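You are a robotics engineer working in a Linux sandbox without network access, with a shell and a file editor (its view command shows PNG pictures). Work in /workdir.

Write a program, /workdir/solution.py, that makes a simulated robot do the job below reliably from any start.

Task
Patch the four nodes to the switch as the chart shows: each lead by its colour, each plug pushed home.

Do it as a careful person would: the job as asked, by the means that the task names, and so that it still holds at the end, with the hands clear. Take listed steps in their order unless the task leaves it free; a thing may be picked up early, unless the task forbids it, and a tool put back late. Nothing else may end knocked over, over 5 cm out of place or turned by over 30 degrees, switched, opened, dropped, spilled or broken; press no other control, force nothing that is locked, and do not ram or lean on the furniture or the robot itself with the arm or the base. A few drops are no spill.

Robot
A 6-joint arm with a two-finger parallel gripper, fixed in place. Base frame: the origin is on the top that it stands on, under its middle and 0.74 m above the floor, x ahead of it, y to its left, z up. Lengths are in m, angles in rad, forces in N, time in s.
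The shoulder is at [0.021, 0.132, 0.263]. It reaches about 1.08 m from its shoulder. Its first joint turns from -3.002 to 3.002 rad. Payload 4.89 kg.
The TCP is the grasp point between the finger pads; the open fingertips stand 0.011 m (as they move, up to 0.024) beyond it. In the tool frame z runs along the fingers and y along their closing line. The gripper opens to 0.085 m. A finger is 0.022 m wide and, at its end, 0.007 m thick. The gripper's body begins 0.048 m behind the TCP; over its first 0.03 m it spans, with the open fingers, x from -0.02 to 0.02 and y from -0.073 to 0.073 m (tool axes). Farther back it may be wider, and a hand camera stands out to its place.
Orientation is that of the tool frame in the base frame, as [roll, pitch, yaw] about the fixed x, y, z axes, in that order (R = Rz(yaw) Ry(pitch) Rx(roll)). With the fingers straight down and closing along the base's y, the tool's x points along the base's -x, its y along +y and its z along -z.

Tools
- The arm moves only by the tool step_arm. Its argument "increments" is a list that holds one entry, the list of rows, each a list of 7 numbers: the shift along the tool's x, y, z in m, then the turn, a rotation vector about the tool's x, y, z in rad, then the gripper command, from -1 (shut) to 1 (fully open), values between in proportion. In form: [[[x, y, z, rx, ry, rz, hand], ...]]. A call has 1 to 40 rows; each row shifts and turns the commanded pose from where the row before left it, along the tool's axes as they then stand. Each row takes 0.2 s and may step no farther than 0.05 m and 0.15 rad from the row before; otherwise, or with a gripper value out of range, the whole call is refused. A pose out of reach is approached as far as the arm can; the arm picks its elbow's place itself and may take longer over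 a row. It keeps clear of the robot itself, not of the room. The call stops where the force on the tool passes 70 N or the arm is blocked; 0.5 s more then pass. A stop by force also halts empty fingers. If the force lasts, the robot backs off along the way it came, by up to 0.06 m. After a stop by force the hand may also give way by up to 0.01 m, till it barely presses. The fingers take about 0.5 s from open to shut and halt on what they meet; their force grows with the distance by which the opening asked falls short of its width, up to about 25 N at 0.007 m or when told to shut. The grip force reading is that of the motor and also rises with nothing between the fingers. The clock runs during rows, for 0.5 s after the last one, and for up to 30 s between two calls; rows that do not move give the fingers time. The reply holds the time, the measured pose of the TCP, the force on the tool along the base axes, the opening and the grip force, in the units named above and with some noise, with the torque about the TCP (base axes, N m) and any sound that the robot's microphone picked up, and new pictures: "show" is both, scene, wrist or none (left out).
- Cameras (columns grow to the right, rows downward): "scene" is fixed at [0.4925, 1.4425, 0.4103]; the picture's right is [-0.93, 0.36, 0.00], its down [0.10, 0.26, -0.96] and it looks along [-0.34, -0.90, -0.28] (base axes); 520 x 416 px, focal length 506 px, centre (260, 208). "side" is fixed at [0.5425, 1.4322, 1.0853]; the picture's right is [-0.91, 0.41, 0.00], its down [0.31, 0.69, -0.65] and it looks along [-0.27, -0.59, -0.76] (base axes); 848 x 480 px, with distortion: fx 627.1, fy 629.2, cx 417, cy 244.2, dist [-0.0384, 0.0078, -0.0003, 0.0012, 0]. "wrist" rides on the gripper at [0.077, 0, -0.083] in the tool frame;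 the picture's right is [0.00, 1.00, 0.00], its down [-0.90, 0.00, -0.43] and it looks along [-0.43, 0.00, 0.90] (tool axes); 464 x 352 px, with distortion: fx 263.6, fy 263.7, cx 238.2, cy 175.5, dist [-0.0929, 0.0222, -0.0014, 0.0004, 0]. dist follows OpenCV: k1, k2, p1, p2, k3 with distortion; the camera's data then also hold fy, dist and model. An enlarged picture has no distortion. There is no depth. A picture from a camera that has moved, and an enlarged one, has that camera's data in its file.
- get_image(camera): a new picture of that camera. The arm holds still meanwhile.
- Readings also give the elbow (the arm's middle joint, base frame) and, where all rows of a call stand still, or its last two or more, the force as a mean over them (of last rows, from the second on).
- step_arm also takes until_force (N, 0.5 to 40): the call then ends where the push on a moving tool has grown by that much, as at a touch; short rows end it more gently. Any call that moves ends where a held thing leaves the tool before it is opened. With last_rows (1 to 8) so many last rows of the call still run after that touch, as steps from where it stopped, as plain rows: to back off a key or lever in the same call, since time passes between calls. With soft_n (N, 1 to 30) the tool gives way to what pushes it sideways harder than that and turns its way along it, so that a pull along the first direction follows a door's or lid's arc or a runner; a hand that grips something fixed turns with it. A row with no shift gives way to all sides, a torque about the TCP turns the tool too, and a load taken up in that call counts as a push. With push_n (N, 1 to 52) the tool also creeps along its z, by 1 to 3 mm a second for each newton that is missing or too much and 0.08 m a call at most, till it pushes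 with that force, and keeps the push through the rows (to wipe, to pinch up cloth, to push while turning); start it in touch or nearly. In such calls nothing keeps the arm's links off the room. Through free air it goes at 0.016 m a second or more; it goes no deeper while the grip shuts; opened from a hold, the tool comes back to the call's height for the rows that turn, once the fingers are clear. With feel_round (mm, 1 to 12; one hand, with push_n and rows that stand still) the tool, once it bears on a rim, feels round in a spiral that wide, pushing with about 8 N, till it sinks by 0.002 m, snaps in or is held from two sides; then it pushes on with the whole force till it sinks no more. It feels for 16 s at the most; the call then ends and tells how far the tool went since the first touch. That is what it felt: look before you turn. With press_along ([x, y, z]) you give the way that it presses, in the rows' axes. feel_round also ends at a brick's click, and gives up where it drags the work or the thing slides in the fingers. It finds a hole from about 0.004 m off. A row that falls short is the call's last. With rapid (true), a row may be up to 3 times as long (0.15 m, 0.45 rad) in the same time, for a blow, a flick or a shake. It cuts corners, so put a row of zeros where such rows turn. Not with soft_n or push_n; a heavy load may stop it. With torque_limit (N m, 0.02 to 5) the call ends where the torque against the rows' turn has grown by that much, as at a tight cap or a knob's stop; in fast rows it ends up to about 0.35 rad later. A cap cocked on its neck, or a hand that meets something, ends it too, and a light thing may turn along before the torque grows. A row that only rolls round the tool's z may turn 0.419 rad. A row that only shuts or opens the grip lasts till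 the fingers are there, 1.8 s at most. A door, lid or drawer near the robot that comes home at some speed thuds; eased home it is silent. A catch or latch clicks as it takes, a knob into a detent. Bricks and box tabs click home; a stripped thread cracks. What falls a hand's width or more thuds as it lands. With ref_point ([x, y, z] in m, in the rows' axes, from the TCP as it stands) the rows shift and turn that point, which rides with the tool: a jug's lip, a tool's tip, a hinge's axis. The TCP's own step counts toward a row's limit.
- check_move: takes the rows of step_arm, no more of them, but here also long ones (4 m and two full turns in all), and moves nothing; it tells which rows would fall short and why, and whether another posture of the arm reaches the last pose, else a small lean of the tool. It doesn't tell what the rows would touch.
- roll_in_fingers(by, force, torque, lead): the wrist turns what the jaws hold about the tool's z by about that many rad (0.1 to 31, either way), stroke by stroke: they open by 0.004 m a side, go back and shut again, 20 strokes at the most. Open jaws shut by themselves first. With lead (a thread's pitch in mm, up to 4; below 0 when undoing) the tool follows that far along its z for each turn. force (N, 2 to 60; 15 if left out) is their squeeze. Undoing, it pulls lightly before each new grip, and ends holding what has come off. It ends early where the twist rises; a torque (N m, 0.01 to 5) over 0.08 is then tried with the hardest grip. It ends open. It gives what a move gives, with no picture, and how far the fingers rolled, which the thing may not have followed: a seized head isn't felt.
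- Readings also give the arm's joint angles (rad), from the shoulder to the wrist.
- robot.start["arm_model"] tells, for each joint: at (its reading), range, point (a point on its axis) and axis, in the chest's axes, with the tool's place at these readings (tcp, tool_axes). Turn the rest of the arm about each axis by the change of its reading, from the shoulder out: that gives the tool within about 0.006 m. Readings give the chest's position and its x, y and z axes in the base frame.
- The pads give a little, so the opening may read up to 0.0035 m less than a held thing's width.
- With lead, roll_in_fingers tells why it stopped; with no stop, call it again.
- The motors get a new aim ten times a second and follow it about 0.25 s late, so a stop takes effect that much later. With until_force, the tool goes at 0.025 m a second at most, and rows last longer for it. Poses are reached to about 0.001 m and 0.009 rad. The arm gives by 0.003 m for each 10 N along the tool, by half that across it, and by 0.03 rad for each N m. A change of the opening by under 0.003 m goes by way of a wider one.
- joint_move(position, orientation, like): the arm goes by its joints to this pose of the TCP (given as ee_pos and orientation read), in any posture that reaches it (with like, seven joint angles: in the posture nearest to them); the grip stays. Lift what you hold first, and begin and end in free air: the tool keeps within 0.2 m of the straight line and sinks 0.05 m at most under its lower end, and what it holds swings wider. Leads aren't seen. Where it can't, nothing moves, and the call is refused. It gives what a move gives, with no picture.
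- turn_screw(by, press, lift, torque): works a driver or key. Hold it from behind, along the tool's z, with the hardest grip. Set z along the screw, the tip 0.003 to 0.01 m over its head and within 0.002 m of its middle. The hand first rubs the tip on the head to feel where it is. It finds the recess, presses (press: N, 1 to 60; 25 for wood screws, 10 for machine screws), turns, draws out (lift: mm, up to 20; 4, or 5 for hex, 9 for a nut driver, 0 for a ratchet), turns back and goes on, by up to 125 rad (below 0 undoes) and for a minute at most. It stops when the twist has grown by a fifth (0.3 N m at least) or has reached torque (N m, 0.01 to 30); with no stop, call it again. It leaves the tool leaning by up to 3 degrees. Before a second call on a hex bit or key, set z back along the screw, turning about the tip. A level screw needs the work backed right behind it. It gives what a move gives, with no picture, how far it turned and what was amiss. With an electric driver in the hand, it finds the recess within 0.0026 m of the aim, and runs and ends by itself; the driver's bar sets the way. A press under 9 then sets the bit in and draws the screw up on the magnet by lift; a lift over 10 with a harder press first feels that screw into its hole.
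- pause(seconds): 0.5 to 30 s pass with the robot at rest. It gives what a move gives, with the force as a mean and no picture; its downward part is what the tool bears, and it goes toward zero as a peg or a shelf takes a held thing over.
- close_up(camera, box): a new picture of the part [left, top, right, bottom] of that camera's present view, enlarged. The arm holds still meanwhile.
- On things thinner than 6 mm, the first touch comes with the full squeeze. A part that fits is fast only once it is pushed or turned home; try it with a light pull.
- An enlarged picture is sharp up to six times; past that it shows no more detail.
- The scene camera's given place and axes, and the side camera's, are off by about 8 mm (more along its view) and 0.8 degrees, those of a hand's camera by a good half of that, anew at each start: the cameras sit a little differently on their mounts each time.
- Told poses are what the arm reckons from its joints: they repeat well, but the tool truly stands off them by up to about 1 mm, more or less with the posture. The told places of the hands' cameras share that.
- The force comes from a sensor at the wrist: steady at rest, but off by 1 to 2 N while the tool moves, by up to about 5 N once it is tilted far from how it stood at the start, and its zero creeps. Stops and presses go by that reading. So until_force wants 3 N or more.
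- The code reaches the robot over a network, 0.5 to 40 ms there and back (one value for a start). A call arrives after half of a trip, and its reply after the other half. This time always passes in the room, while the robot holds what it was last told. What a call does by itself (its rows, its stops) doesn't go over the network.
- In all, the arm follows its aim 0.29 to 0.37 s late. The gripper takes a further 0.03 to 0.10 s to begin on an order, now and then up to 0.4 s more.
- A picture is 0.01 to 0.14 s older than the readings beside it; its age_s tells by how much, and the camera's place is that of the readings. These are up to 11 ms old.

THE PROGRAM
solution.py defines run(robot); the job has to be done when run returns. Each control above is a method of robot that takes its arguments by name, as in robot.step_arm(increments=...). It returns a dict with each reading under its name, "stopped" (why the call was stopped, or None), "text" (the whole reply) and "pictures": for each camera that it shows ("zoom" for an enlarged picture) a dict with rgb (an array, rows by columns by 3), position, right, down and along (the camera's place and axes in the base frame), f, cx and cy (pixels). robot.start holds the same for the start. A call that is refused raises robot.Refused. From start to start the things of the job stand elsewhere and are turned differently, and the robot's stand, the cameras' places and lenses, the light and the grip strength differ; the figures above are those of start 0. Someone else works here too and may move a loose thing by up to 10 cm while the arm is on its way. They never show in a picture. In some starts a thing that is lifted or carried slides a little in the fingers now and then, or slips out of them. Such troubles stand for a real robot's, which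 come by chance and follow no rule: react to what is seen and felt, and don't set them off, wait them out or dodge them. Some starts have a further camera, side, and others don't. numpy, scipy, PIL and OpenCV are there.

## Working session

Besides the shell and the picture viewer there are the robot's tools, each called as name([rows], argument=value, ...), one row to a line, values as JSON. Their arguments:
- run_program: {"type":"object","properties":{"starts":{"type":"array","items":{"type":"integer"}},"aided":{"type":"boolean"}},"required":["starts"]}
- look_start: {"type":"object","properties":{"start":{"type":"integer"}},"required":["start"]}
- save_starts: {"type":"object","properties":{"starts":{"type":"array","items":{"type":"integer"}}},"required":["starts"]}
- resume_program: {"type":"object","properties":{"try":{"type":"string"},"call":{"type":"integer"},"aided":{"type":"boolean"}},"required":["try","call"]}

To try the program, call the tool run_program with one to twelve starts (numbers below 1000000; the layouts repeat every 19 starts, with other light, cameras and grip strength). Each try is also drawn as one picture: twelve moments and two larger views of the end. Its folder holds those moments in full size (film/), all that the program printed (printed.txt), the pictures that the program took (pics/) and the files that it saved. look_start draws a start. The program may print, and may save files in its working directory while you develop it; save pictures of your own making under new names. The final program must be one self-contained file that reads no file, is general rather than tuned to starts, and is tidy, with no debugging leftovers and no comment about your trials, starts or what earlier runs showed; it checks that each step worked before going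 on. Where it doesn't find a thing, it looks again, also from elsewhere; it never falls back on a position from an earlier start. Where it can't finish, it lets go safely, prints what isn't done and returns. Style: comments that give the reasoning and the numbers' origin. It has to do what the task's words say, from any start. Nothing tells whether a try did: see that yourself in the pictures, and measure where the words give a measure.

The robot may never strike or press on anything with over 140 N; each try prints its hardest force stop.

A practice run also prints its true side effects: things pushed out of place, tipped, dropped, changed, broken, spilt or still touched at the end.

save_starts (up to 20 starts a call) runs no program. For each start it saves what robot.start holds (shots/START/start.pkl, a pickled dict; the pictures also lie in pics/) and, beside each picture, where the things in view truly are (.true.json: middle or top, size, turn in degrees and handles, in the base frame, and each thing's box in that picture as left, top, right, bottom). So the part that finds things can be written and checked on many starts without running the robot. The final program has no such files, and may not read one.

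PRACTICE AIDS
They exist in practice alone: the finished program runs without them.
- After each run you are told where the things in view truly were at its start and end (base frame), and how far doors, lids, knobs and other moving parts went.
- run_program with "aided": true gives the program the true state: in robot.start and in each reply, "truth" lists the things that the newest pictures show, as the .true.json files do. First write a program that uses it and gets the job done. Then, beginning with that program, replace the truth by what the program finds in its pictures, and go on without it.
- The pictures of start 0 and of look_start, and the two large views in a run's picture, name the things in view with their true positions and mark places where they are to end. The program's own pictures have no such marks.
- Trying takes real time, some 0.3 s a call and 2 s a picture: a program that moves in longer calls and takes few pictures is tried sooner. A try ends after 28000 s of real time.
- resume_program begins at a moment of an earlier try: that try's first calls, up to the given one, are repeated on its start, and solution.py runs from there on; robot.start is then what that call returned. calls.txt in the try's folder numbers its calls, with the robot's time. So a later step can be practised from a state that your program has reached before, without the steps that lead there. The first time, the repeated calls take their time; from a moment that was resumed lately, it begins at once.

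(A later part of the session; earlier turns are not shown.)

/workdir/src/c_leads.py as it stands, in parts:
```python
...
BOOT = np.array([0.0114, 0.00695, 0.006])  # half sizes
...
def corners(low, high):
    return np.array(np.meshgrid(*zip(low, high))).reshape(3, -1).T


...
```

```bash
cd /workdir && cat src/b_rig.py
```

```text
# ---------------------------------------------------------------- colours

# Once the grey bench is taken as white: each plastic's lowest and highest hue (degrees), and the
# least saturation that it has in the shade and in glare.
COLOURS = {"red": (-20, 16, 0.5, 0.3), "yellow": (36, 72, 0.6, 0.2),
           "green": (78, 170, 0.38, 0.28), "blue": (185, 245, 0.42, 0.3)}


def balanced(rgb, white):
    """Hue, saturation and value with the colour cast taken out."""
    raw = cv2.GaussianBlur(rgb.astype(np.float32), (0, 0), 0.55)
    rgb = (raw + 6) * (white.mean() / white).astype(np.float32)  # the 6 quietens the grain in the dark
    # A channel that is cut off at 255 would truly be at least as bright as the others.
    rgb = np.where(raw > 250, rgb.max(-1, keepdims=True), rgb)
    return cv2.split(cv2.cvtColor(rgb / 255, cv2.COLOR_RGB2HSV))


def hue_match(name, hue, value, slack=0):
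    low, high = COLOURS[name][:2]
    if name == "yellow":  # it turns orange in the shade, and wood turns yellow in glare
        low = low + np.interp(value, (0.2, 0.5, 0.9, 1.0), (-4, 0, 1, 5)).astype(np.float32)
    hue = (hue + 60) % 360 - 60
    return np.clip((np.minimum(hue - low, high - hue) + slack) / 4 + 0.5, 0, 1)


def colour_maps(rgb, white):
    """For each colour, the saturation of the pixels that have its hue."""
    hue, saturation, value = balanced(rgb, white)
    return {name: saturation * hue_match(name, hue, value) for name in COLOURS}


def white_of(pixels):
    """The colour cast, from pixels that mostly show the bench."""
    pixels = pixels.reshape(-1, 3).astype(float)
    pixels = pixels[pixels.sum(1) > max(60, np.percentile(pixels.sum(1), 30))]
    if len(pixels) < 20:
        return np.ones(3)
    return np.median((pixels + 6) / (pixels + 6).mean(1, keepdims=True), 0)


# ---------------------------------------------------------------- the rig
# The rig's frame: origin on the bench under the middle of the port row, x out of the face,
# y from node A towards node D. Sizes are measured from calibrated hand-camera pictures.

PORTS = dict(zip("AB1234CD", (-0.149, -0.103, -0.045, -0.015, 0.015, 0.045, 0.103, 0.149)))
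PORT_HEIGHT = 0.042
RIG_HEIGHT, RIG_DEPTH, RIG_HALF = 0.079, 0.096, 0.170


def port_place(name):
    return np.array([0.0, PORTS[name], PORT_HEIGHT])


def tops_template(cell):
    """The rig from above, columns along its x and rows along its y; 1 is white and 0 black."""
    x, y = np.meshgrid(np.arange(-RIG_DEPTH, 0.0, 0.001), np.abs(np.arange(-RIG_HALF, RIG_HALF, 0.001) + 0.0005))
    shade = np.where(y < 0.067, 0.0, 0.3)
    for middle in (PORTS["C"], PORTS["D"]):
        shade[abs(y - middle) < 0.019] = 1.0
        shade[(abs(y - middle) < 0.012) & (x > -0.088) & (x < -0.038)] = 0.75  # vents
        shade[(abs(y - middle) < 0.007) & (abs(x + 0.017) < 0.008)] = 0.65  # letter
    for middle in (PORTS["3"], PORTS["4"]):
        shade[(abs(y - middle) < 0.005) & (abs(x + 0.011) < 0.007)] = 0.45  # number
    size = round(RIG_DEPTH / cell), round(2 * RIG_HALF / cell)
    return cv2.resize(shade.astype(np.float32), size, interpolation=cv2.INTER_AREA)


def rig_guesses(view, middle, span, cell):
    """[(score, pose)] of places within `span` of `middle` whose tops look like the rig's.

    The tops look much the same from behind, so the front is the side with four colours on a plain bench.
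    """
    steps = np.arange(-span, span, cell)
    points = plane_grid(Pose(middle), steps, steps)
    floor = view.sample(view.rgb, points)
    if not floor.any():
        return []
    maps = colour_maps(view.rgb, white_of(floor[floor.min(-1) >= np.percentile(floor.min(-1)[floor.any(-1)], 70)]))
    disc = cv2.getStructuringElement(cv2.MORPH_ELLIPSE, (15, 15))
    thin = np.dstack([cv2.morphologyEx(m, cv2.MORPH_TOPHAT, disc) > 0.25 for m in maps.values()])
    thin = view.sample(thin.astype(np.float32), points)
    tops = np.log(view.sample(view.grey, points + RIG_HEIGHT * UP) + 30)
    shade = np.log(floor.astype(np.float32).max(-1) + 30)
    busy = (cv2.morphologyEx(shade, cv2.MORPH_GRADIENT, np.ones((3, 3))) > 0.5) | (shade < np.log(30 + 60))
    template = tops_template(cell)

    def fine(image):
        """Only the steps along the row: the gaps between the boxes fix the heading."""
        return cv2.Sobel(cv2.GaussianBlur(image, (0, 0), 0.7), cv2.CV_32F, 0, 1)

    n, found = len(steps), []
    for yaw in np.arange(0, 360, 3) * DEG:
        warp = cv2.getRotationMatrix2D((span / cell, span / cell), yaw / DEG, 1.0)
        turned = cv2.warpAffine(tops, warp, (n, n), borderMode=cv2.BORDER_REPLICATE)
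        score = 1.0
        for image, pattern in ((turned, template), (fine(turned), fine(template))):
            score = score * np.clip(cv2.matchTemplate(image, pattern, cv2.TM_CCOEFF_NORMED), 0, 1)
        # A lead covers about 2 % of the 0.30 x 0.34 m in front of the rig; a third of that counts in full.
        leads, clutter = [
            cv2.blur(cv2.warpAffine(layer, warp, (n, n)), (round(length / cell), len(template)), anchor=(0, 0))
            [:len(score), template.shape[1] - 1:] for layer, length in ((thin, 0.30), (busy.astype(np.float32), 0.2))]
        score *= (0.1 + 0.9 * np.minimum(leads / 0.007, 1).mean(-1)) * (1 - 0.9 * clutter)
        row, column = np.unravel_index(score.argmax(), score.shape)
        place = [steps[column] + RIG_DEPTH - cell / 2, steps[row] + RIG_HALF - cell / 2, 0]
        found.append((float(score.max()), flat_pose(flat_pose(middle, yaw)(place), yaw)))
    return distinct(found)


def distinct(guesses):
    """The best of each cluster of (score, pose), best first."""
    kept = []
    for score, pose in sorted(guesses, key=lambda g: -g[0]):
        if score > 0.05 and all(np.linalg.norm(pose.p - other.p) > 0.06
                                or np.linalg.norm(turn_between(pose.R, other.R)) > 0.6 for _, other in kept):
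            kept.append((score, pose))
    return kept


def port_template(name, cell):
    """A port from the front: a 12.8 x 9.2 mm hole in a light 18.4 x 14.8 mm frame, on white or black."""
    y, z = np.meshgrid(np.arange(-0.0115, 0.01151, cell), np.arange(-0.009, 0.00901, cell))

    def box(width, height):
        return np.clip((width / 2 - abs(y)) / cell + 0.5, 0, 1) * np.clip((height / 2 - abs(z)) / cell + 0.5, 0, 1)

    frame, hole = box(0.0184, 0.0148), box(0.0128, 0.0092)
    shade = 1 - 0.2 * frame - 0.55 * hole if name.isalpha() else frame - hole
    return cv2.GaussianBlur(shade.astype(np.float32), (0, 0), 0.0004 / cell)


def spot_ports(view, rig, search, cell=0.00025):
    """{port: pixel} for the ports that show clearly within `search` m of their places."""
    spots, grey = {}, view.grey
    reach = round(search / cell)
    for name in PORTS:
        middle = rig(port_place(name))
        sight = view.camera.p - middle
        if sight @ rig.R[:, 0] < 0.45 * np.linalg.norm(sight) or not view.holds(view.project(middle), 16):
            continue
        template = port_template(name, cell)
        rows, columns = [(np.arange(k + 2 * reach) - (k + 2 * reach - 1) / 2) * cell for k in template.shape]
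        face = Pose(middle, rig.R[:, [1, 2, 0]])
        match = cv2.matchTemplate(view.sample(grey, plane_grid(face, columns, rows)), template, cv2.TM_CCOEFF_NORMED)
        i, j = np.unravel_index(match.argmax(), match.shape)
        if match[i, j] > 0.88 and 0 < min(i, j) and max(i, j) < 2 * reach:
            def peak(a, b, c):
                return 0.5 * (a - c) / (a + c - 2 * b)
            offset = np.array([j + peak(*match[i, j - 1:j + 2]), i + peak(*match[i - 1:i + 2, j]), reach]) - reach
            spots[name] = view.project(face(offset * cell))
    return spots


def fit_rig(sightings, rig, mount, loose, fit_mount):
    """Rig pose, camera mount and the misses (m) that best explain [(view, {port: pixel})].

    `loose` is how far the rig may be from `rig`: (x, y, z, yaw). The mount is known to 5 mm and 0.5 degrees.
    """
    def unpack(v):
        moved = rig.nudged([v[0], v[1], v[2], 0, 0, v[3]])
        return moved, (v[4:] if fit_mount else mount)

    def misses(v):
        moved, mounted = unpack(v)
        out = []
        for view, spots in sightings:
            if spots:
                camera = view.told.nudged(mounted)
                places = moved([port_place(name) for name in spots])
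                metres = camera.local(places)[:, 2:] / view.focal
                out.append((view.project(places, camera) - list(spots.values())) * metres)
        return np.vstack(out)

    sigmas = np.r_[loose, [0.005] * 3 + [0.009] * 3] if fit_mount else np.array(loose)
    begin = np.r_[np.zeros(4), mount] if fit_mount else np.zeros(4)
    best = least_squares(lambda v: np.r_[misses(v).ravel() / 0.0002, v / sigmas], begin,
                         x_scale=sigmas, loss="soft_l1").x
    return *unpack(best), np.linalg.norm(misses(best), axis=1)
```

```bash
cd /workdir && cat src/c_leads.py
```

```text
# ---------------------------------------------------------------- the leads
# A plug's frame: origin in the middle of the coloured boot, x towards the cable, z up.
# Sizes are measured from enlarged hand-camera pictures.

BOOT = np.array([0.0114, 0.00695, 0.006])  # half sizes
PLUG_END = 0.024  # the nose's tip, and nearly the cone's, lie this far from the origin
CABLE_RADIUS, CABLE_LENGTH = 0.0018, 0.27


def corners(low, high):
    return np.array(np.meshgrid(*zip(low, high))).reshape(3, -1).T


def ring(x, radius):
    angles = np.arange(12) * np.pi / 6
    return np.column_stack([np.full(12, x), radius * np.cos(angles), radius * np.sin(angles)])


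# The boot's four long edges are rounded; they are drawn as 0.8 mm bevels.
BOOT_SHAPE = np.vstack([corners(-half, half) for half in BOOT - [(0, 0.0008, 0), (0, 0, 0.0008)]])
CONE_SHAPE = np.vstack([ring(BOOT[0], 0.0047), ring(0.0232, 0.003)])
STUB_SHAPE = np.vstack([ring(0.02, CABLE_RADIUS), ring(0.05, CABLE_RADIUS)])
NOSE_SHAPE = corners((-PLUG_END, -0.00585, -0.004), (-BOOT[0], 0.00585, 0.004))
# The left pad and its links in the tool's frame, with the hand wide open.
OPEN_FINGER = (corners((-0.012, 0.0415, -0.03), (0.0115, 0.053, 0.0115)),
               corners((-0.015, 0.0415, -0.06), (0.014, 0.075, -0.024)))


def plug_pose(p, yaw, pitch):
    """A positive pitch lifts the cable's end."""
    return Pose(p, turn(yaw * UP) @ turn([0, -pitch, 0]))


def seat(rig, port):
    """The pose of a plug that is home in this port."""
    return rig * Pose(port_place(port) + (BOOT[0], 0, 0))


def yaw_of(pose):
    return heading(pose.R[:, 0])


def pitch_of(pose):
    return np.arcsin(np.clip(pose.R[2, 0], -1, 1))


def outside(outline, pixels):
    """How far the pixels lie outside the convex hull of `outline`; negative inside."""
    hull = outline[cv2.convexHull(outline.astype(np.float32), returnPoints=False).ravel()]
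    edges = np.roll(hull, -1, 0) - hull
    normals = edges[:, ::-1] * [1, -1] / (np.linalg.norm(edges, axis=1, keepdims=True) + 1e-9)
    return (pixels @ normals.T - (hull * normals).sum(1)).max(1)


class LeadView(View):
    """A hand-camera picture that also tells how much of each pixel each colour covers.

    `open_hand` is the tool's pose if the fingers stand wide open; they then hide part of the bench.
    `slack` (degrees) widens the hues, for a plug that lies in the deep shade between the fingers.
    """

    def __init__(self, picture, mount, white, open_hand=None, slack=0):
        super().__init__(picture, mount)
        hue, saturation, value = balanced(self.rgb, white)
        reach = 2 * round(self.focal[0] / 130) + 1  # about a cable's width, at any enlargement
        self.cover = {}
        for name, limits in COLOURS.items():
            # Glare pales a lead and shade deepens it, so edges are set against the strongest colour nearby.
            least = np.interp(value, (0.6, 1.0), limits[2:]).astype(np.float32)
            strength = saturation * hue_match(name, hue, value, slack)
            level = np.maximum(cv2.blur(cv2.dilate(strength, np.ones((reach, reach))), (3, 3)), least)
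            self.cover[name] = np.clip((strength / level - 0.52) / 0.4 + 0.5, 0, 1)
        fingers = np.zeros(hue.shape, np.float32)
        for part in OPEN_FINGER if open_hand else ():
            for side in (1, -1):
                outline = self.project(open_hand(part * [1, side, 1])).astype(np.int32)
                cv2.fillConvexPoly(fingers, cv2.convexHull(outline), 1)
        grey = (saturation < np.interp(value, (0.4, 0.9), (0.3, 0.18))) & (value > 0.12)
        self.bare = np.where(grey, 1, -1) * (1 - fingers)  # 1 is plain bench, -1 something else
        # Where a lead may be although it doesn't show: behind the fingers or another lead, or lost in glare.
        self.hidden = {}
        for name, cover in self.cover.items():
            others = cv2.dilate(np.max([c for n, c in self.cover.items() if n != name], 0), np.ones((3, 3)))
            if name == "yellow":
                others = np.maximum(others, self.rgb[..., :2].min(-1) > 248)
            self.hidden[name] = np.maximum(others * (1 - cover), fingers).astype(np.float32)

    def mask_out(self, points):
        """Nothing is read from where the convex hull of these points shows."""
        for hidden in self.hidden.values():
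            cv2.fillConvexPoly(hidden, cv2.convexHull(self.project(points).astype(np.int32)), 1)


def presence(views, points):
    """For a 2-D grid of points and each colour, 0 to 1: do all the pictures that can see the point show it?"""
    total, weight = 0.0, 0.0
    for view in views:
        cover = cv2.GaussianBlur(np.dstack(list(view.cover.values())), (0, 0), 0.7)
        sees = 1 - np.dstack(list(view.hidden.values()))
        pixels = view.project(points).astype(np.float32)
        total = total + cv2.remap(sees * np.log(cover + 0.03), pixels, None, cv2.INTER_LINEAR)
        weight = weight + cv2.remap(sees, pixels, None, cv2.INTER_LINEAR)
    agreed = np.exp(total / np.maximum(weight, 1e-3)) * np.clip(weight - 0.9, 0, 1)  # one picture gives no depth
    return dict(zip(COLOURS, np.moveaxis(agreed, -1, 0)))


def plug_pattern(yaw, cell):
    """A filter that gives 1 on a plug seen from above, and about 0 on bare bench, cables and big things."""
    steps = np.arange(-0.036, 0.0361, cell)
    x, y, _ = np.moveaxis(flat_pose((0, 0, 0), yaw).local(plane_grid(Pose(), steps, steps)), -1, 0)
    y = np.abs(y)
    parts = ((0.35, (abs(x) < 0.010) & (y < 0.003)), (0.35, (abs(x) < 0.010) & (y > 0.003) & (y < 0.006)),
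             (0.3, (x > 0.012) & (x < 0.033) & (y < 0.0018)),
             (-0.6, (abs(x) < 0.011) & (y > 0.0095) & (y < 0.014)), (-0.5, (x > 0.016) & (x < 0.03) & (abs(y - 0.008) < 0.002)),
             (-0.5, (abs(x + 0.019) < 0.004) & (y < 0.006)))
    return sum(share * part / part.sum() for share, part in parts).astype(np.float32)


def fit_plug(views, colour, guess, sigmas):
    """(pose, misfit) of the plug whose outline best matches the colour in these pictures.

    `sigmas` say how far it may be from `guess`, along and about its own axes. A misfit of 0 is
    a perfect match, and 1 is no match at all.
    """
    sigmas = np.r_[sigmas, 0.0004]  # the last unknown is how much the colour bleeds over its edge
    free = np.flatnonzero(sigmas)
    state = np.zeros(7)

    def distances(view, pose, pixels, pixel_size):
        def beyond(shape):
            return outside(view.project(pose(shape)), pixels) * pixel_size
        body = beyond(BOOT_SHAPE)
        if pose.local(view.camera.p)[0] < -BOOT[0]:  # from the front, the nose hides some of the boot
            body = np.maximum(body, -beyond(NOSE_SHAPE))
        return np.minimum(body, beyond(CONE_SHAPE)), beyond(STUB_SHAPE)

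    for band, softness in ((0.004, 0.0015), (0.0015, 0.0)):
        pose, patches = guess.nudged(state[:6]), []
        for view in views:
            pixel_size = view.camera.local(pose.p)[2] / view.focal[0]
            outline = view.project(pose(np.vstack([BOOT_SHAPE, CONE_SHAPE])))
            low = np.maximum(outline.min(0) - band / pixel_size, 0).astype(int)
            high = np.minimum(outline.max(0) + band / pixel_size + 1, view.size).astype(int)
            if pixel_size <= 0 or (high - low).min() < 4:
                continue
            stride = max(1, int(band / 4 / pixel_size))
            pixels = np.mgrid[low[0]:high[0]:stride, low[1]:high[1]:stride].reshape(2, -1).T
            pixels = pixels[np.abs(distances(view, pose, pixels, pixel_size)[0]) < band]
            edge = max(softness, 1.5 * pixel_size, stride * pixel_size)
            cover = cv2.GaussianBlur(view.cover[colour], (0, 0), 0.3 * edge / pixel_size)
            patches.append((view, pixels, pixel_size, edge, cover[pixels[:, 1], pixels[:, 0]],
                            1 - view.hidden[colour][pixels[:, 1], pixels[:, 0]]))
        seen = sum(patch[-1].sum() for patch in patches)
        if seen < 100:
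            return guess, 1.0

        def misses(values):
            state[free] = values
            pose, out = guess.nudged(state[:6]), []
            for view, pixels, pixel_size, edge, cover, weight in patches:
                drawn = 0.5 - 0.5 * np.tanh(2 * (np.minimum(*distances(view, pose, pixels, pixel_size)) - state[6]) / edge)
                out.append((drawn - cover) * weight)
            # Neighbouring pixels err alike, so all of them together count as about 100 readings to 0.15.
            return np.r_[np.concatenate(out) / 0.15 * np.sqrt(100 / seen), values / sigmas[free]]

        best = least_squares(misses, state[free], max_nfev=12, ftol=2e-3, loss="soft_l1",
                             f_scale=3 * np.sqrt(100 / seen),                             x_scale=np.array([0.001] * 3 + [0.05] * 3 + [0.001])[free])
        misfit = np.sum(misses(best.x)[:-len(free)] ** 2) * 0.15 ** 2 / 100 / 0.4
    return guess.nudged(state[:6]), misfit


class Scene:
    """Where the leads are, from several pictures of the bench in front of the rig.

    seated: {port: colour}; plugs: {colour: poses of its loose plugs}; ends: [(colour, plug, points of its cable)].
    """
    CELL = 0.002  # finer than a cable is thick, so that no cable falls between the grid's points

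    def __init__(self, views, rig, depth=0.32, half_width=0.23):
        self.views, self.rig = views, rig
        xs, ys = np.arange(0.001, depth, self.CELL), np.arange(-half_width, half_width, self.CELL)
        self.corner = np.array([xs[0], ys[0], self.CELL])
        layer = plane_grid(rig, xs, ys).astype(np.float32)
        self.grid = np.stack([layer + np.float32(z * UP) for z in np.arange(self.CELL, 0.075, self.CELL)])
        slices = [presence(views, block.reshape(-1, len(xs), 3)) for block in np.array_split(self.grid, 4)]
        filled = {c: np.vstack([s[c] for s in slices]).reshape(self.grid.shape[:3]) for c in COLOURS}
        # Pictures from above smear a cable upward and downward; blurring along z makes its true height stand out.
        soft = {c: gaussian_filter1d(volume, 1.5, axis=0, mode="nearest") for c, volume in filled.items()}
        self.thin = {c: v - np.array([cv2.blur(level, (9, 9)) for level in v]) for c, v in soft.items()}
        boots = rig(np.array([[port_place(port) + (x, 0, 0) for x in np.linspace(0.008, 0.028, 6)] for port in PORTS]))
        self.seated = {port: colour for colour, found in presence(views, boots).items()
                       for port, values in zip(PORTS, found) if values.mean() > 0.6}
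        # Other things show as patches, wider than any plug, where most pictures don't see the grey bench.
        covered = sum(view.sample(view.bare, layer) for view in views) < -0.5
        self.clutter = cv2.morphologyEx(covered.astype(np.uint8), cv2.MORPH_OPEN, np.ones((11, 11))) > 0
        self.plugs = {colour: self.loose_plugs(colour, volume) for colour, volume in filled.items()}
        ends = [(colour, plug) for colour, plugs in self.plugs.items() for plug in plugs]
        ends += [(colour, seat(rig, port)) for port, colour in self.seated.items()]
        self.ends = [(colour, plug, self.cable_of(colour, plug)) for colour, plug in ends]

    def cable_of(self, colour, plug):
        """The plug's half of the cable, as far as it shows."""
        points, shown = self.follow(colour, plug, 0.55 * CABLE_LENGTH)
        return points[:1 + max(np.flatnonzero(shown > 0.2), default=0)]

    def follow(self, colour, plug, length):
        """(points 4 mm apart along the plug's cable, how clearly each shows), by a beam search."""
        bends = np.array([(left, up) for left in np.linspace(-0.3, 0.3, 7) for up in (-0.15, 0, 0.15)])
        paths, ways = plug([[[PLUG_END, 0, 0]]]), np.array([[yaw_of(plug), pitch_of(plug)]])
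        marks, totals = np.zeros((1, 0)), np.zeros(1)
        for _ in range(round(length / 0.004)):
            parents = np.repeat(np.arange(len(ways)), len(bends))
            yaw, pitch = (ways[:, None] + bends).reshape(-1, 2).T
            pitch = np.clip(pitch, -0.8, 0.8)
            level = np.cos(pitch)
            ends = paths[parents, -1] + 0.004 * np.column_stack([level * np.cos(yaw), level * np.sin(yaw), np.sin(pitch)])
            cells = (self.rig.local(ends) - self.corner) / self.CELL
            shown = map_coordinates(self.thin[colour], cells.T[::-1], order=1, mode="nearest")
            shown[(cells[:, 2] < -0.5) | (cells[:, :2] < 0).any(1) | (cells[:, 1::-1] > self.clutter.shape).any(1)] = 0
            sums = totals[parents] + shown * level ** 2 - np.tile(bends ** 2 @ (0.6, 2.0), len(ways))
            order = np.argsort(-sums)
            kinds = np.round(np.column_stack([cells, yaw * 5, pitch * 3])[order]) @ 300.0 ** np.arange(5)
            keep = order[np.sort(np.unique(kinds, return_index=True)[1])[:150]]
            paths = np.concatenate([paths[parents[keep]], ends[keep, None]], 1)
            marks = np.column_stack([marks[parents[keep]], shown[keep]])
            ways, totals = np.column_stack([yaw, pitch])[keep], sums[keep]
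        return paths[0, 1:], marks[0]

    def loose_plugs(self, colour, volume):
        """Plug-like spots that the plug's outline fits and that a cable leaves from."""
        seats = [seat(self.rig, port) for port, c in self.seated.items() if c == colour]
        levels = [z for z in range(2, 30, 3) if volume[z].max() > 0.5]
        if len(seats) >= 2 or not levels:
            return []
        yaws = np.arange(0, 360, 12) * DEG
        scores = np.array([[cv2.filter2D(volume[z], -1, pattern, borderType=cv2.BORDER_CONSTANT) for z in levels]
                           for pattern in (plug_pattern(yaw, self.CELL) for yaw in yaws)])
        best, places = scores.max(0) * (1 - 0.4 * self.clutter), self.grid[levels]
        for plug in seats:
            best[np.linalg.norm(places - plug.p, axis=-1) < 0.018] = 0
        # Each find has a merit: about 1.3 for a plug in plain view, and under 1 for a look-alike.
        found = [(9, plug, self.cable_of(colour, plug)) for plug in seats]
        for _ in range(8):
            at = np.unravel_index(best.argmax(), best.shape)
            score = best[at]
            if score < 0.3 or sum(merit > 1.1 for merit, _, _ in found) >= 2:
                break
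            guess = flat_pose(places[at], yaw_of(self.rig) + yaws[scores[(slice(None), *at)].argmax()])
            best[np.linalg.norm((places - guess.p) * [1, 1, 0.4], axis=-1) < 0.011] = 0
            pose, misfit = fit_plug(self.views, colour, guess, (0.005, 0.005, 0.005, 0, 0.15, 0.3))
            if misfit > 0.4 or any(np.linalg.norm(pose.p - other.p) < 0.01 for _, other, _ in found):
                continue
            cable, shown = self.follow(colour, pose, 0.55 * CABLE_LENGTH)
            joined = any(np.linalg.norm(other[-8:] - cable[-4], axis=1).min() < 0.01 for _, _, other in found)
            found.append((score + min(shown[:25].mean(), 0.5) - misfit + 0.2 * joined, pose, cable))
            self.log.append((colour, score, misfit, found[-1][0]))  #DBG
        return [pose for merit, pose, _ in sorted(found, key=lambda f: -f[0])[len(seats):2] if merit > 0.8]
    log = []  #DBG
```

```bash
cd /workdir && cat src/d_chart.py src/e_job.py devlog.py exlib.py dl.py t8.py
```

```text
# ---------------------------------------------------------------- the chart
# Each row reads "NODE <letter>", a badge in the lead's colour, "PORT <digit>".

def find_badges(view):
    """[(colour, corners)] from the top row down, corners from the upper left clockwise; or None."""
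    options = []
    for colour, saturation in colour_maps(view.rgb, white_of(view.rgb[view.grey >= np.percentile(view.grey, 75)])).items():
        boxes = []
        for contour in cv2.findContours((saturation > 0.33).astype(np.uint8), cv2.RETR_EXTERNAL, cv2.CHAIN_APPROX_SIMPLE)[0]:
            box = cv2.minAreaRect(contour)
            short, long = sorted(box[1])
            if short > 6 and 2 < long / short < 6 and cv2.contourArea(cv2.convexHull(contour)) > 0.8 * short * long:
                boxes.append((colour, cv2.boxPoints(box), long))
        options.append(boxes)
    down = -view.camera.R[2, :2] / np.linalg.norm(view.camera.R[2, :2])
    right = np.array([down[1], -down[0]])
    for rows in itertools.product(*options):
        rows = sorted(rows, key=lambda row: row[1].mean(0) @ down)
        widths = np.array([long for _, _, long in rows])
        steps = np.diff([box.mean(0) for _, box, _ in rows], axis=0) / widths.mean()
        if np.ptp(widths) < 0.3 * widths.mean() and np.ptp(steps, axis=0).max() < 0.15 and (steps @ down).max() < 0.7:
            angles = [np.arctan2((box - box.mean(0)) @ down, (box - box.mean(0)) @ right) for _, box, _ in rows]
            return [(colour, box[np.argsort(angle)]) for (colour, box, _), angle in zip(rows, angles)]
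    return None


def glyph_code(ink):
    """A glyph brought to one size and blurred, so that its shape counts and its typeface doesn't."""
    x, y, width, height = cv2.boundingRect(ink)
    narrow = int(np.clip(32 * width / height, 4, 20))
    code = np.zeros((32, 28), np.float32)
    code[4:28, 14 - narrow // 2:][:, :narrow] = cv2.resize(np.float32(ink[y:y + height, x:x + width] > 0), (narrow, 24))
    code = cv2.GaussianBlur(code, (0, 0), 1.5).ravel()
    return (code - code.mean()) / np.linalg.norm(code - code.mean())


def read_glyphs(glyphs, alphabet):
    """The four glyphs as characters, each one used once; or None if they aren't clear."""
    models = [[glyph_code(cv2.putText(np.zeros((120, 120), np.uint8), c, (15, 100), font, 3.5, 255, 12)) for c in alphabet]
              for font in (cv2.FONT_HERSHEY_SIMPLEX, cv2.FONT_HERSHEY_COMPLEX)]
    likeness = np.inner([glyph_code(glyph) for glyph in glyphs], models).max(1)
    best = likeness.argmax(1)
    return [alphabet[i] for i in best] if len(set(best)) == 4 and likeness.max(1).min() > 0.7 else None


def read_chart(view):
    """{colour: (node, switch port)}, or None if the picture doesn't show the whole chart clearly."""
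    badges = find_badges(view)
    if badges is None:
        return None
    # On the straightened sheet a badge is 160 x 42 px and a row 66 px high, as on the printed one.
    badge = np.array([(-80, -21), (80, -21), (80, 21), (-80, 21)]) + (280, 33)
    straighten = cv2.findHomography(np.vstack([box for _, box in badges]),
                                    np.vstack([badge + (0, 66 * i) for i in range(4)]).astype(np.float32))[0]
    sheet = cv2.warpPerspective(view.grey, straighten, (560, 4 * 66), flags=cv2.INTER_CUBIC)
    paper = cv2.morphologyEx(sheet, cv2.MORPH_CLOSE, np.ones((15, 15)))
    ink = cv2.threshold(np.uint8(np.clip(sheet / (paper + 1), 0, 1) * 255), 0, 1, cv2.THRESH_BINARY_INV | cv2.THRESH_OTSU)[1]
    letters, digits = [], []
    for row in np.split(ink, 4):
        for part, glyphs in ((row[:, :194], letters), (row[:, 366:], digits)):
            _, labels, stats, _ = cv2.connectedComponentsWithStats(np.ascontiguousarray(part))
            shapes = [i for i, (_, _, width, height, _) in enumerate(stats) if 18 < height < 44 and width > 6]
            if not shapes:
                return None
            glyphs.append(np.uint8(labels == max(shapes, key=lambda i: stats[i, 0])))  # the last one of its words
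    nodes, ports = read_glyphs(letters, "ABCD"), read_glyphs(digits, "1234")
    return nodes and ports and {colour: pair for (colour, _), pair in zip(badges, zip(nodes, ports))}


# ---------------------------------------------------------------- the job

TILT = 15 * DEG  # leaning back this much keeps the finger links off the rig's top edge
TIP, FINGER_HALF = 0.024, 0.011
# The tool in the plug's frame: 3 mm behind the boot's middle, so that the fingers stop short of
# the rig's face, and with the fingers' low corner 0.8 mm above the bench.
HOLD = Pose([0.003, 0, 0] - 0.0215 * hand_axes(0, TILT)[:, 2], hand_axes(0, TILT))


class Job:
    def __init__(self, robot):
        self.robot, self.arm = robot, Arm(robot)
        self.mount, self.calibrated = np.zeros(6), False
        self.rig = None

    def look(self, camera="wrist"):
        picture = self.robot.get_image(camera=camera)["pictures"][camera]
        return View(picture, self.mount if camera == "wrist" else np.zeros(6))

    def zoom(self, view, points, margin=12):
        """An enlarged picture of the part of the hand camera's present view that holds these points."""
        pixels = view.project(points).reshape(-1, 2)
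        middle = (pixels.min(0) + pixels.max(0)) / 2
        half = view.size / 2 * np.clip(np.max((np.ptp(pixels, axis=0) + 2 * margin) / view.size), 1 / 6, 1)
        middle = np.clip(middle, half, view.size - half)
        box = [int(round(v)) for v in (*(middle - half), *(middle + half))]
        return View(self.robot.close_up(camera="wrist", box=box)["pictures"]["zoom"], self.mount)

    def station(self, x, y, z, yaw=0.0, tilt=0.0):
        """A tool pose given in the rig's frame."""
        return self.rig * Pose([x, y, z], hand_axes(yaw, tilt))

    def travel(self, goal, height=0.10):
        """Up, across at `height` over the bench or more, and down; big turns are made high up."""
        at = self.arm.aim
        if np.linalg.norm(turn_between(at.R, goal.R)) > 1.3:
            height = max(height, 0.15)
        level = self.rig.p[2] + height
        ways = [pose.shifted(UP * (level - pose.p[2])) for pose in (at, goal) if pose.p[2] < level - 0.005]
        if not self.arm.move(*ways, goal):
            raise Trouble("the arm was stopped on its way")

    # ------------------------------------------------------------ finding the rig

    def find_rig(self):
        views = [self.look(name) for name in self.robot.start["pictures"] if name != "wrist"]
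        guesses = [g for view in views for g in rig_guesses(view, (0, 0, 0), 1.15, 0.005)[:4]]
        agreed = [(sum(s for s, other in guesses if np.linalg.norm(other.p - pose.p) < 0.08
                       and other.R[:, 0] @ pose.R[:, 0] > 0.9) + 0.01 * score, pose) for score, pose in guesses]
        for _, guess in distinct(agreed)[:3]:
            if self.try_rig(guess):
                return
        raise Trouble("the switch wasn't found")

    def try_rig(self, guess):
        self.rig = guess
        self.arm.set_opening(0.085)
        self.travel(self.station(0.06, 0, 0.33), height=0.33)
        guesses = rig_guesses(self.look(), guess.p, 0.35, 0.0025)

        if not guesses or guesses[0][0] < 0.25:
            return False
        self.rig = guesses[0][1]
        stations = [(0.12, 0, 0.19, 0, 0.8), (0.09, -0.05, 0.11, -0.6, 0.6), (0.09, 0.02, 0.11, 0.5, 0.6),
                    (0.09, 0, 0.08, 0, 0.9), (0.06, -0.06, 0.09, 0, TILT), (0.06, 0.06, 0.09, 0, TILT)]
        views, rough = [], self.rig
        for station in stations:
            goal = self.station(*station)
            if self.arm.route([goal]) is None:
                continue
            self.arm.move(goal, rest=2)
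            views.append(self.look())
            sightings = [(view, spot_ports(view, self.rig, 0.012 if len(views) == 1 else 0.005)) for view in views]
            if len(sightings[0][1]) < 5:
                return False
            self.rig, self.mount, misses = fit_rig(sightings, rough, self.mount, (0.02, 0.02, 0.003, 0.1), True)
            for view in views:
                view.camera = view.told.nudged(self.mount)

        return np.median(misses) < 0.0006

    def track_rig(self, view):
        spots = spot_ports(view, self.rig, 0.008)
        if len(spots) < 2:
            return False
        rig, _, misses = fit_rig([(view, spots)], self.rig, self.mount, (0.004, 0.004, 0.0005, 0.02), False)
        print("track", list(spots), self.rig.local(rig.p), heading(rig.R[:, 0]), misses.max())
        self.rig = rig
        return True


# ---- development only: keeps every picture with the true state
import pickle, time
np.set_printoptions(precision=4, suppress=True, linewidth=200)
LOG = []
class Tap:
    def __init__(self, robot):
        self._r = robot; self.start = robot.start; self.Refused = robot.Refused; self.tag = ''; self.job = None; self.truth = {}; self.n = 0
    def __getattr__(self, name):
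        f = getattr(self._r, name)
        def call(**k):
            r = f(**k); self.n += 1
            for cam, p in r.get('pictures', {}).items():
                q = dict(p); q['rgb'] = cv2.imencode('.png', p['rgb'])[1]
                j = self.job
                LOG.append(dict(tag=self.tag, cam=cam, n=self.n, pic=q, truth=r.get('truth'), rig=j.rig and (j.rig.p, j.rig.R), mount=j.mount.copy(),
                                tool=(j.arm.pose.p, j.arm.pose.R), opening=j.arm.opening))
            if r.get('truth'): self.truth = r['truth']
            return r
        return call
    def dump(self):
        pickle.dump(LOG, open('log.pkl', 'wb'))

def survey(job,tag):
    arm=job.arm; arm.set_opening(.085); job.robot.tag=tag; T={}
    for st in ((.06,-.07,.19,0,-.35),(.18,-.07,.19,0,-.05),(.18,.07,.19,0,-.05),(.06,.07,.19,0,-.35)):
        g=job.station(*st)
        if arm.route([g]) is None: print('no reach',st); continue
        job.travel(g); job.look()
        for t in job.robot.truth:
            if 'plug' in t['name']: T[tuple(t['centre'])]=t
    return list(T.values())
def plugs(job,T,col):
    L=sorted([t for t in T if t['name']==col+' patch plug'],key=lambda t:job.rig.local(t['centre'])[1])
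    print(col,[(np.round(job.rig.local(t['centre']),3).tolist(),round(wrap((t['yaw']-90)*DEG-heading(job.rig.R[:,0]))/DEG),t['tilt']) for t in L])
    return [flat_pose(t['centre'],(t['yaw']-90)*DEG) for t in L]
def box(p): return p([[x,y,0] for x in(-.035,.035) for y in (-.025,.025)])
def xpick(job,plug):
    arm=job.arm; plug.p[2]=0.006
    for k in range(12):
        g=plug*HOLD
        if arm.route([g,job.station(.05,0,.06,0,TILT)],either_way=False): break
        plug=plug.nudged([0,0,0,0,0,-.03])
    else: raise Trouble('reach')
    arm.set_opening(.026); job.travel(g.shifted(UP*.05)); job.robot.tag='above'; v=job.look(); job.zoom(v,box(plug))
    arm.move(g,step=.01); f=arm.force
    arm.open_to(0); held=plug.inverse()*arm.pose
    job.robot.tag='gripped'; v=job.look(); job.zoom(v,box(plug))
    arm.shift(UP*.06,step=.015); print(' clip',k,'down',f,'lift',arm.opening)
    return Pose([HOLD.p[0],0,held.p[2]],HOLD.R)
def xput(job,port,hold):
    arm=job.arm
    at=lambda d:job.rig*Pose(port_place(port)+[0.024+d,0,0])*hold
    arm.move(at(.03).shifted(UP*.02),at(.02),step=.015,either_way=False,rest=2); job.robot.tag='hover'+port; v=job.look(); job.zoom(v,box(arm.pose*hold.inverse()))
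    if arm.opening<.01: raise Trouble('lost')
    arm.move(at(.003)); arm.settle_at(at(.003)); f0=arm.force; out=job.rig.R[:,0]
    def st(): return np.round(job.rig.R.T@(arm.pose.p-at(0).p)*1000,1), np.round(job.rig.R.T@(arm.force-f0),1)
    arm.shift(-out*.006,step=.003,rest=2); a=st()
    if st()[0][0]>-1.2:
        arm.send([],rest=2,push_n=6,feel_round=3,press_along=list(arm.aim.R.T@-out)); print(' feel',*st())
    for i in range(9):
        arm.shift(-out*(.003 if i<2 else .0015),rest=2); snap='snap' in arm.reading['text']; peak=max(st()[1][0],0 if i==0 else peak)
        if snap or st()[1][0]>17: break
    print(' in',*a,' end',*st(),snap,peak,i)
    arm.move(arm.pose); arm.open_to(.020); arm.shift(UP*.04+out*.008)
    if not snap: raise Trouble('no snap')
from lib import *
def load(run):
    L=pickle.load(open(glob.glob(f'/workdir/runs/{run}*/log.pkl')[0],'rb'))
    for e in L:
        e['pic']['rgb']=cv2.imdecode(e['pic']['rgb'],1)
        e['view']=View(e['pic'],e['mount'] if e['cam'] in('wrist','zoom') else np.zeros(6))
        e['rig']=e['rig'] and Pose(*e['rig']); e['tool']=Pose(*e['tool'])
    return L
def bgr(e): return np.ascontiguousarray(e['pic']['rgb'][:,:,::-1])
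from t6 import *
import lib
D=[]
for run in ('010_start20','010_start21','010_start24'):
    L=load(run); V,w=leadviews([e for e in L if e['tag']=='survey'][:4])
    for i,e in enumerate(L):
        if e['tag'][:4] in('hove',) and e['cam']=='zoom' and e['opening']>.01:
            v=LeadView(e['pic'],e['mount'],w,slack=8); g=e['tool']*HOLD.inverse()
            T=[t for t in e['truth'] if 'plug' in t['name']]
            t=min(T,key=lambda t:np.linalg.norm(g.p-t['centre'])); col=t['name'].split()[0]
            for s in(1,-1): v.mask_out(g(corners((-.016,s*.0052,-.006),(.013,s*.012,.006))))
            p,m=fit_plug([v],col,g,(.005,.0005,.005,0,.2,0))
            a=L[i-4]; va=LeadView(a['pic'],a['mount'],w); g0=L[i-2]['tool']*HOLD.inverse(); g1=Pose(g0.p,g0.R); g1.p[2]=e['rig'].p[2]+.006
            q,m2=fit_plug([va],col,g1,(.003,.003,0,0,0,.1))
            print(run,col,e['tag'],(g.local(p.p)*1000).round(1),round((pitch_of(p)-pitch_of(g))/DEG,1),round(m,3),'bench',(g0.local(q.p)*1000).round(1),round(m2,3))
```

```bash
cd /workdir && cat lib.py t3.py t4.py t6.py t7.py mont.py ex.py && cat runs/010_start20/printed.txt | head -40 && head -30 runs/010_start20/calls.txt
```

```text
import glob,pickle,time
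for f in sorted(glob.glob('/workdir/src/[a-y]_*.py')): exec(compile(open(f).read(),f,'exec'))
from mont import mont
np.set_printoptions(precision=4,suppress=True,linewidth=170)
from lib import *
for i in range(19):
    s=pickle.load(open(f'shots/{i}/start.pkl','rb')); out=[]
    for c in ('scene','side'):
        t=time.time(); g=rig_guesses(View(s['pictures'][c]),(0,0,0),1.15,0.005)
        out.append(' '.join(f"{sc:.2f}({p.p[0]:.3f},{p.p[1]:.3f},{heading(p.R[:,0])/DEG:.0f})" for sc,p in g[:2]))
    print(i,' | '.join(out),f'{time.time()-t:.1f}s')
from dl import *
def surveys(run):
    L=load(run); S=[e for e in L if e['tag']=='survey']
    return [S[i:i+4] for i in range(0,len(S)-3,4)]
def leadviews(S):
    white=white_of(np.vstack([e['pic']['rgb'][:200,100:360].reshape(-1,3) for e in S]))
    return [LeadView(e['pic'],e['mount'],white,e['tool']) for e in S],white
COL={'red':(0,0,255),'green':(0,255,0),'blue':(255,80,0),'yellow':(0,255,255)}
def show(v):
    im=sum(v.cover[c][...,None]*np.array(COL[c]) for c in COL)+ v.hidden['yellow'][...,None]*50+v.grey[...,None]*.25
    return np.clip(im,0,255).astype(np.uint8)
if __name__=='__main__':
    ims=[]
    for r,k,i in (('012_start32',0,3),('012_start32',0,2),('012_start30',0,2),('012_start34',0,3),('010_start20',4,2),('010_start24',2,0)):
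        V,w=leadviews(surveys(r)[k]); print(w); ims.append(show(V[i]))
    mont(ims,'v/m.png',3,620)
from t4 import *
import os,sys
def truths(S):
    T={}
    for e in S:
        for t in e['truth'] or []:
            if 'plug' in t['name']: T[(t['name'],)+tuple(np.round(t['centre'],2))]=t
    return list(T.values())
def check(S,name):
    V,w=leadviews(S); t0=time.time(); Scene.log=[]; sc=Scene(V,S[0]['rig']); dt=time.time()-t0
    T=truths(S); out=[]
    for c,P in sc.plugs.items():
        for p in P:
            t=min([t for t in T if t['name'].startswith(c)],key=lambda t:np.linalg.norm(t['centre']-p.p))
            (np.linalg.norm(p.p-t['centre'])>.003 or c=='yellow') and out.append('%s%s y%.0f p%.0f'%(c[0],np.round(p.R.T@(p.p-t['centre'])*1000,1).tolist(),wrap(yaw_of(p)-(t['yaw']-90)*DEG)/DEG,pitch_of(p)/DEG))
    print(name,'%.1fs'%dt,{k:v[0] for k,v in sc.seated.items()},len(sc.ends),' '.join(out).replace(', ',' ')); print('    ',' '.join('%s%.2f/%.2f/%.2f'%(c[0],b,m,k) for c,b,m,k in Scene.log if c=='yellow' or m>.13))
    return sc
def top(sc):
    im=np.zeros((480,690,3),np.uint8)
    f=lambda P:np.stack([345-sc.rig.local(P)[...,1]*1500,479-sc.rig.local(P)[...,0]*1500],-1).astype(int)
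    for q in f(sc.grid[0][sc.clutter]): cv2.circle(im,tuple(map(int,q)),2,(60,60,60),-1)
    for c,p,P in sc.ends:
        for x,q in zip(P,f(P)): cv2.circle(im,tuple(map(int,q)),2,tuple(float(k*min(1,.35+x[2]/.05)) for k in COL[c]),-1)
        for sh in (BOOT_SHAPE,NOSE_SHAPE): cv2.polylines(im,[cv2.convexHull(f(p(sh)).astype(np.int32))],True,COL[c])
    return im
if __name__=='__main__':
    ims=[]
    for run in sys.argv[1:]:
        r,k=run.split(':'); ims.append(top(check(surveys(r)[int(k)],run)))
    mont(ims,'v/m.png',3,620,sys.argv[1:])
from t6 import *
import lib
D=[]
for run in ('010_start20','010_start21','010_start24','011_start22'):
    L=load(run); V,w=leadviews([e for e in L if e['tag']=='survey'][:4])
    for i,e in enumerate(L):
        if e['tag']=='above' and e['cam']=='zoom':
            v=LeadView(e['pic'],e['mount'],w); mid=v.size/2
            T=[t for t in e['truth'] if 'plug' in t['name']]
            t=min(T,key=lambda t:np.linalg.norm(v.project(np.array(t['centre']))-mid)); col=t['name'].split()[0]
            g=flat_pose(t['centre'],(t['yaw']-90)*DEG); g.p[2]=e['rig'].p[2]+.006
            p,m=fit_plug([v],col,g,(.003,.003,0,0,0,.1))
            if m<.05: D.append((v,col,p))
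print(len(D))
def setd(d):
    lib.BOOT[:]=d[:3]
    lib.BOOT_SHAPE=np.vstack([corners(-h,h) for h in lib.BOOT-d[3]*(1-np.eye(3))])
    lib.CONE_SHAPE=np.vstack([ring(d[0],d[4]),ring(d[5],d[6])]); lib.STUB_SHAPE=np.vstack([ring(d[5],d[7]),ring(.05,d[7])])
def cost(d):
    setd(d); return np.mean([fit_plug([v],c,p,(.003,.003,0,0,0,.1))[1] for v,c,p in D[::2]])
d=np.array([.0112,.007,.006,.0006,.0046,.022,.003,.0018]); best=cost(d)
for it in range(2):
  for k in (0,5,1,3,4,6,7):
    h=.0003 if k in(0,5) else .00015
    c=[cost(d+np.eye(8)[k]*h*s) for s in(-1,1)]
    cur=c[0]+c[1]-2*best
    if cur>0: d[k]+=np.clip(.5*h*(c[0]-c[1])/cur,-2*h,2*h)
    else: d[k]+=h*np.sign(c[0]-c[1])
    best=cost(d)
  print(d*1000,best)
import sys,cv2,numpy as np
def mont(ims,out,cols=3,w=None,labels=None):
    o=[]
    for i,im in enumerate(ims):
        if isinstance(im,str): lab=im.split('/')[-1]; im=cv2.imread(im)
        else: lab=labels[i] if labels else str(i); im=im.copy()
        if w: im=cv2.resize(im,(w,int(im.shape[0]*w/im.shape[1])),interpolation=cv2.INTER_CUBIC)
        cv2.putText(im,lab,(4,14),0,0.5,(255,0,255),1); o.append(im)
    H=max(i.shape[0] for i in o);W=max(i.shape[1] for i in o)
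    o=[cv2.copyMakeBorder(i,0,H-i.shape[0],0,W-i.shape[1],0) for i in o]
    while len(o)%cols:o.append(o[0]*0)
    cv2.imwrite(out,np.vstack([np.hstack(o[i:i+cols]) for i in range(0,len(o),cols)]))
if __name__=='__main__': mont(sys.argv[4:],sys.argv[1],int(sys.argv[2]),int(sys.argv[3]) or None)
def run(robot):
    robot=Tap(robot); job=robot.job=Job(robot); arm=job.arm
    try:
        job.find_rig()
        robot.tag='chart'; job.travel(job.station(.08,0,.2,0,.9)); v=job.look(); job.zoom(v,job.rig([[-.19,y,z] for y in(-.15,.15) for z in (.02,.26)]))
        T=survey(job,'survey')
        job.travel(job.station(.3,-.1,.3,0,1.2),height=.3) if 0 else None
    finally: robot.dump()
yellow [([0.067, 0.112, 0.006], 2, 90), ([0.065, 0.155, 0.006], 2, 90)]
 clip 0 down [-1.1  0.5  1.5] lift 0.0144
 in [-2.4 -0.5 -0.7] [ 1.6 -0.3 -0.4]  end [-11.6  -0.4  -0.2] [10.1 -2.1 -0.9] True 12.0 5
yellow [([0.011, 0.045, 0.041], 0, 92), ([0.059, 0.149, 0.006], -37, 90)]
 clip 0 down [-0.2  0.9  0.6] lift 0.0144
 in [-2.6 -0.6  0.4] [ 2.1 -1.8  0.9]  end [-12.3  -0.6   0.3] [10.4 -3.3  1.4] True 12.6 6
green [([0.12, -0.141, 0.006], -1, 90), ([0.121, -0.098, 0.006], -1, 90)]
 clip 0 down [-1.  1.  1.] lift 0.0144
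 in [-2.4 -0.3  0.2] [ 2.2 -2.2  0.3]  end [-12.7  -0.4   0.4] [ 9.6 -3.6  1.7] True 12.5 6
green [([0.01, -0.103, 0.042], 0, 90), ([0.023, -0.063, 0.006], -3, 90)]
 clip 0 down [-0.2  1.2  0.9] lift 0.0144
 in [-2.4 -0.5 -0. ] [ 2.9 -1.3  0.5]  end [-11.8  -0.6   0.6] [10.4 -2.  -0.4] True 13.4 5
1 0.1 s get_image
2 0.1 s get_image
3 10.6 s step_arm
4 10.6 s get_image
5 13.9 s step_arm
6 13.9 s get_image
7 16.3 s step_arm
8 16.3 s get_image
9 19.1 s step_arm
10 19.1 s get_image
11 21.5 s step_arm
12 21.5 s get_image
13 23.8 s step_arm
14 23.8 s get_image
15 25.6 s step_arm
16 25.6 s get_image
17 27.9 s step_arm
18 28.0 s get_image
19 28.0 s close_up
20 30.7 s step_arm
21 30.8 s get_image
22 32.3 s step_arm
23 32.3 s get_image
24 33.8 s step_arm
25 33.9 s get_image
26 35.4 s step_arm
27 35.4 s get_image
28 37.5 s step_arm
29 37.5 s get_image
30 37.6 s close_up
```

View /workdir/start0/pics/000_side.png

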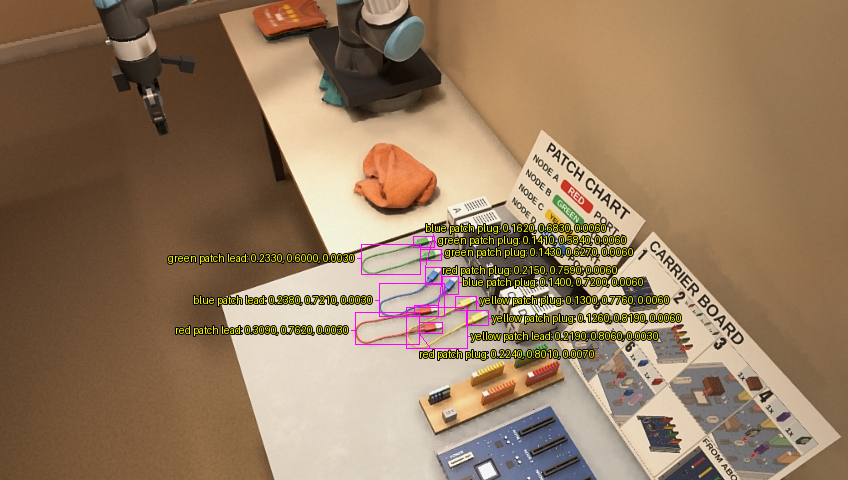

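```bash
cd /workdir && python - <<'E'
s=open('src/c_leads.py').read()
s=s.replace('''# The boot's four long edges are rounded; they are drawn as 0.8 mm bevels.
BOOT_SHAPE = np.vstack([corners(-half, half) for half in BOOT - [(0, 0.0008, 0), (0, 0, 0.0008)]])''','''# The boot's edges are rounded; they are drawn as 0.6 mm bevels.
BOOT_SHAPE = np.vstack([corners(-half, half) for half in BOOT - 0.0006 * (1 - np.eye(3))])''')
s=s.replace('''        best = least_squares(misses, state[free], max_nfev=12, ftol=2e-3, loss="soft_l1",
                             f_scale=3 * np.sqrt(100 / seen),                             x_scale=np.array([0.001] * 3 + [0.05] * 3 + [0.001])[free])''','''        best = least_squares(misses, state[free], max_nfev=12, ftol=2e-3,
                             x_scale=np.array([0.001] * 3 + [0.05] * 3 + [0.001])[free])''')
open('src/c_leads.py','w').write(s)
E
python t8.py; python t3.py
```

```text
010_start20 yellow hover4 [ 0.2  0.8 -0.3] -1.8 0.003 bench [ 0.1 -0.4 -0.6] 0.019
010_start20 yellow hoverC [ 0.1  0.8 -0.4] -1.3 0.007 bench [ 0.7 -0.9 -0.2] 0.018
010_start20 green hoverB [0.8 0.6 0.5] -1.2 0.01 bench [ 0.4  0.1 -0.2] 0.016
010_start20 green hover1 [1.  0.7 2. ] -0.4 0.007 bench [-0.3 -0.3  0.8] 0.024
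010_start21 yellow hover4 [-0.4 -0.2 -1.7] -1.7 0.006 bench [ 1.2  0.3 -0.8] 0.032
010_start21 yellow hoverC [ 0.6 -0.3  0.2] -0.9 0.017 bench [ 0.8  0.5 -0.1] 0.045
010_start21 green hoverB [-3.1 -1.1 -1. ] -2.3 0.01 bench [-1.2  0.2  0.2] 0.021
010_start24 yellow hover4 [-0.8  0.4 -0.6] -6.7 0.007 bench [-0.1  2.3  0.5] 0.11
010_start24 yellow hoverC [-0.3  0.1 -0. ] -2.0 0.006 bench [ 0.5 -0.2  0.5] 0.028
010_start24 green hoverB [0.9 1.7 3.4] -13.0 0.219 bench [0.5 0.1 1. ] 0.016
0 0.37(0.093,0.732,0) 0.23(0.204,0.548,54) | 0.58(0.083,0.742,0) 0.38(-0.008,0.743,180) 1.9s
1 0.41(0.100,0.739,3) 0.22(-0.039,0.083,57) | 0.65(0.098,0.737,0) 0.37(0.002,0.738,180) 1.9s
2 0.38(0.105,0.729,3) 0.22(-0.043,-0.692,72) | 0.50(0.125,0.735,3) 0.24(0.184,1.204,108) 1.8s
3 0.44(0.098,0.747,0) 0.22(0.030,0.277,-54) | 0.60(0.103,0.742,0) 0.29(0.012,0.743,180) 2.0s
4 0.51(0.099,0.759,3) 0.20(0.162,0.276,-129) | 0.57(0.089,0.748,3) 0.29(-0.007,0.743,-177) 2.4s
5 0.39(0.728,-0.385,87) 0.22(0.498,-0.271,-6) | 0.23(0.684,-0.378,87) 0.19(0.860,-0.303,150) 2.3s
6 0.61(0.083,0.732,0) 0.40(-0.013,0.733,180) | 0.31(0.114,0.764,3) 0.20(0.484,0.634,-177) 2.3s
7 0.30(0.113,0.707,0) 0.23(0.175,0.360,111) | 0.45(0.100,0.744,3) 0.36(0.187,0.519,60) 2.3s
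8 0.35(0.061,0.727,3) 0.22(0.446,0.644,174) | 0.63(0.088,0.742,0) 0.35(-0.005,0.744,177) 2.2s
9 0.60(0.088,0.742,0) 0.38(-0.008,0.743,180) | 0.49(0.083,0.737,0) 0.28(-0.012,0.733,-177) 2.0s
10 0.43(0.690,-0.443,87) 0.23(0.126,-0.482,33) | 0.57(0.718,-0.422,90) 0.34(0.717,-0.518,-90) 2.2s
11 0.50(0.094,0.748,3) 0.23(0.180,0.603,75) | 0.43(0.073,0.752,0) 0.20(0.232,0.952,-90) 2.0s
12 0.32(0.114,0.755,3) 0.25(0.218,0.568,51) | 0.64(0.093,0.747,0) 0.36(-0.003,0.748,180) 2.2s
13 0.59(0.108,0.752,0) 0.37(0.012,0.753,180) | 0.59(0.083,0.752,0) 0.42(-0.014,0.754,177) 1.8s
14 0.53(0.101,0.719,3) 0.29(0.009,0.714,-177) | 0.62(0.074,0.747,3) 0.38(-0.022,0.742,-177) 2.0s
15 0.53(0.078,0.732,0) 0.30(-0.018,0.733,180) | 0.56(0.084,0.753,3) 0.38(-0.013,0.748,-177) 2.2s
16 0.40(0.098,0.748,-3) 0.25(0.001,0.753,177) | 0.59(0.098,0.753,-3) 0.29(0.001,0.758,177) 2.3s
17 0.46(0.083,0.744,-3) 0.21(-0.064,0.192,-78) | 0.52(0.093,0.742,0) 0.36(-0.004,0.749,177) 2.3s
18 0.43(0.707,-0.345,93) 0.18(0.712,-0.442,-87) | 0.52(0.693,-0.357,90) 0.29(0.692,-0.458,-90) 2.4s
```

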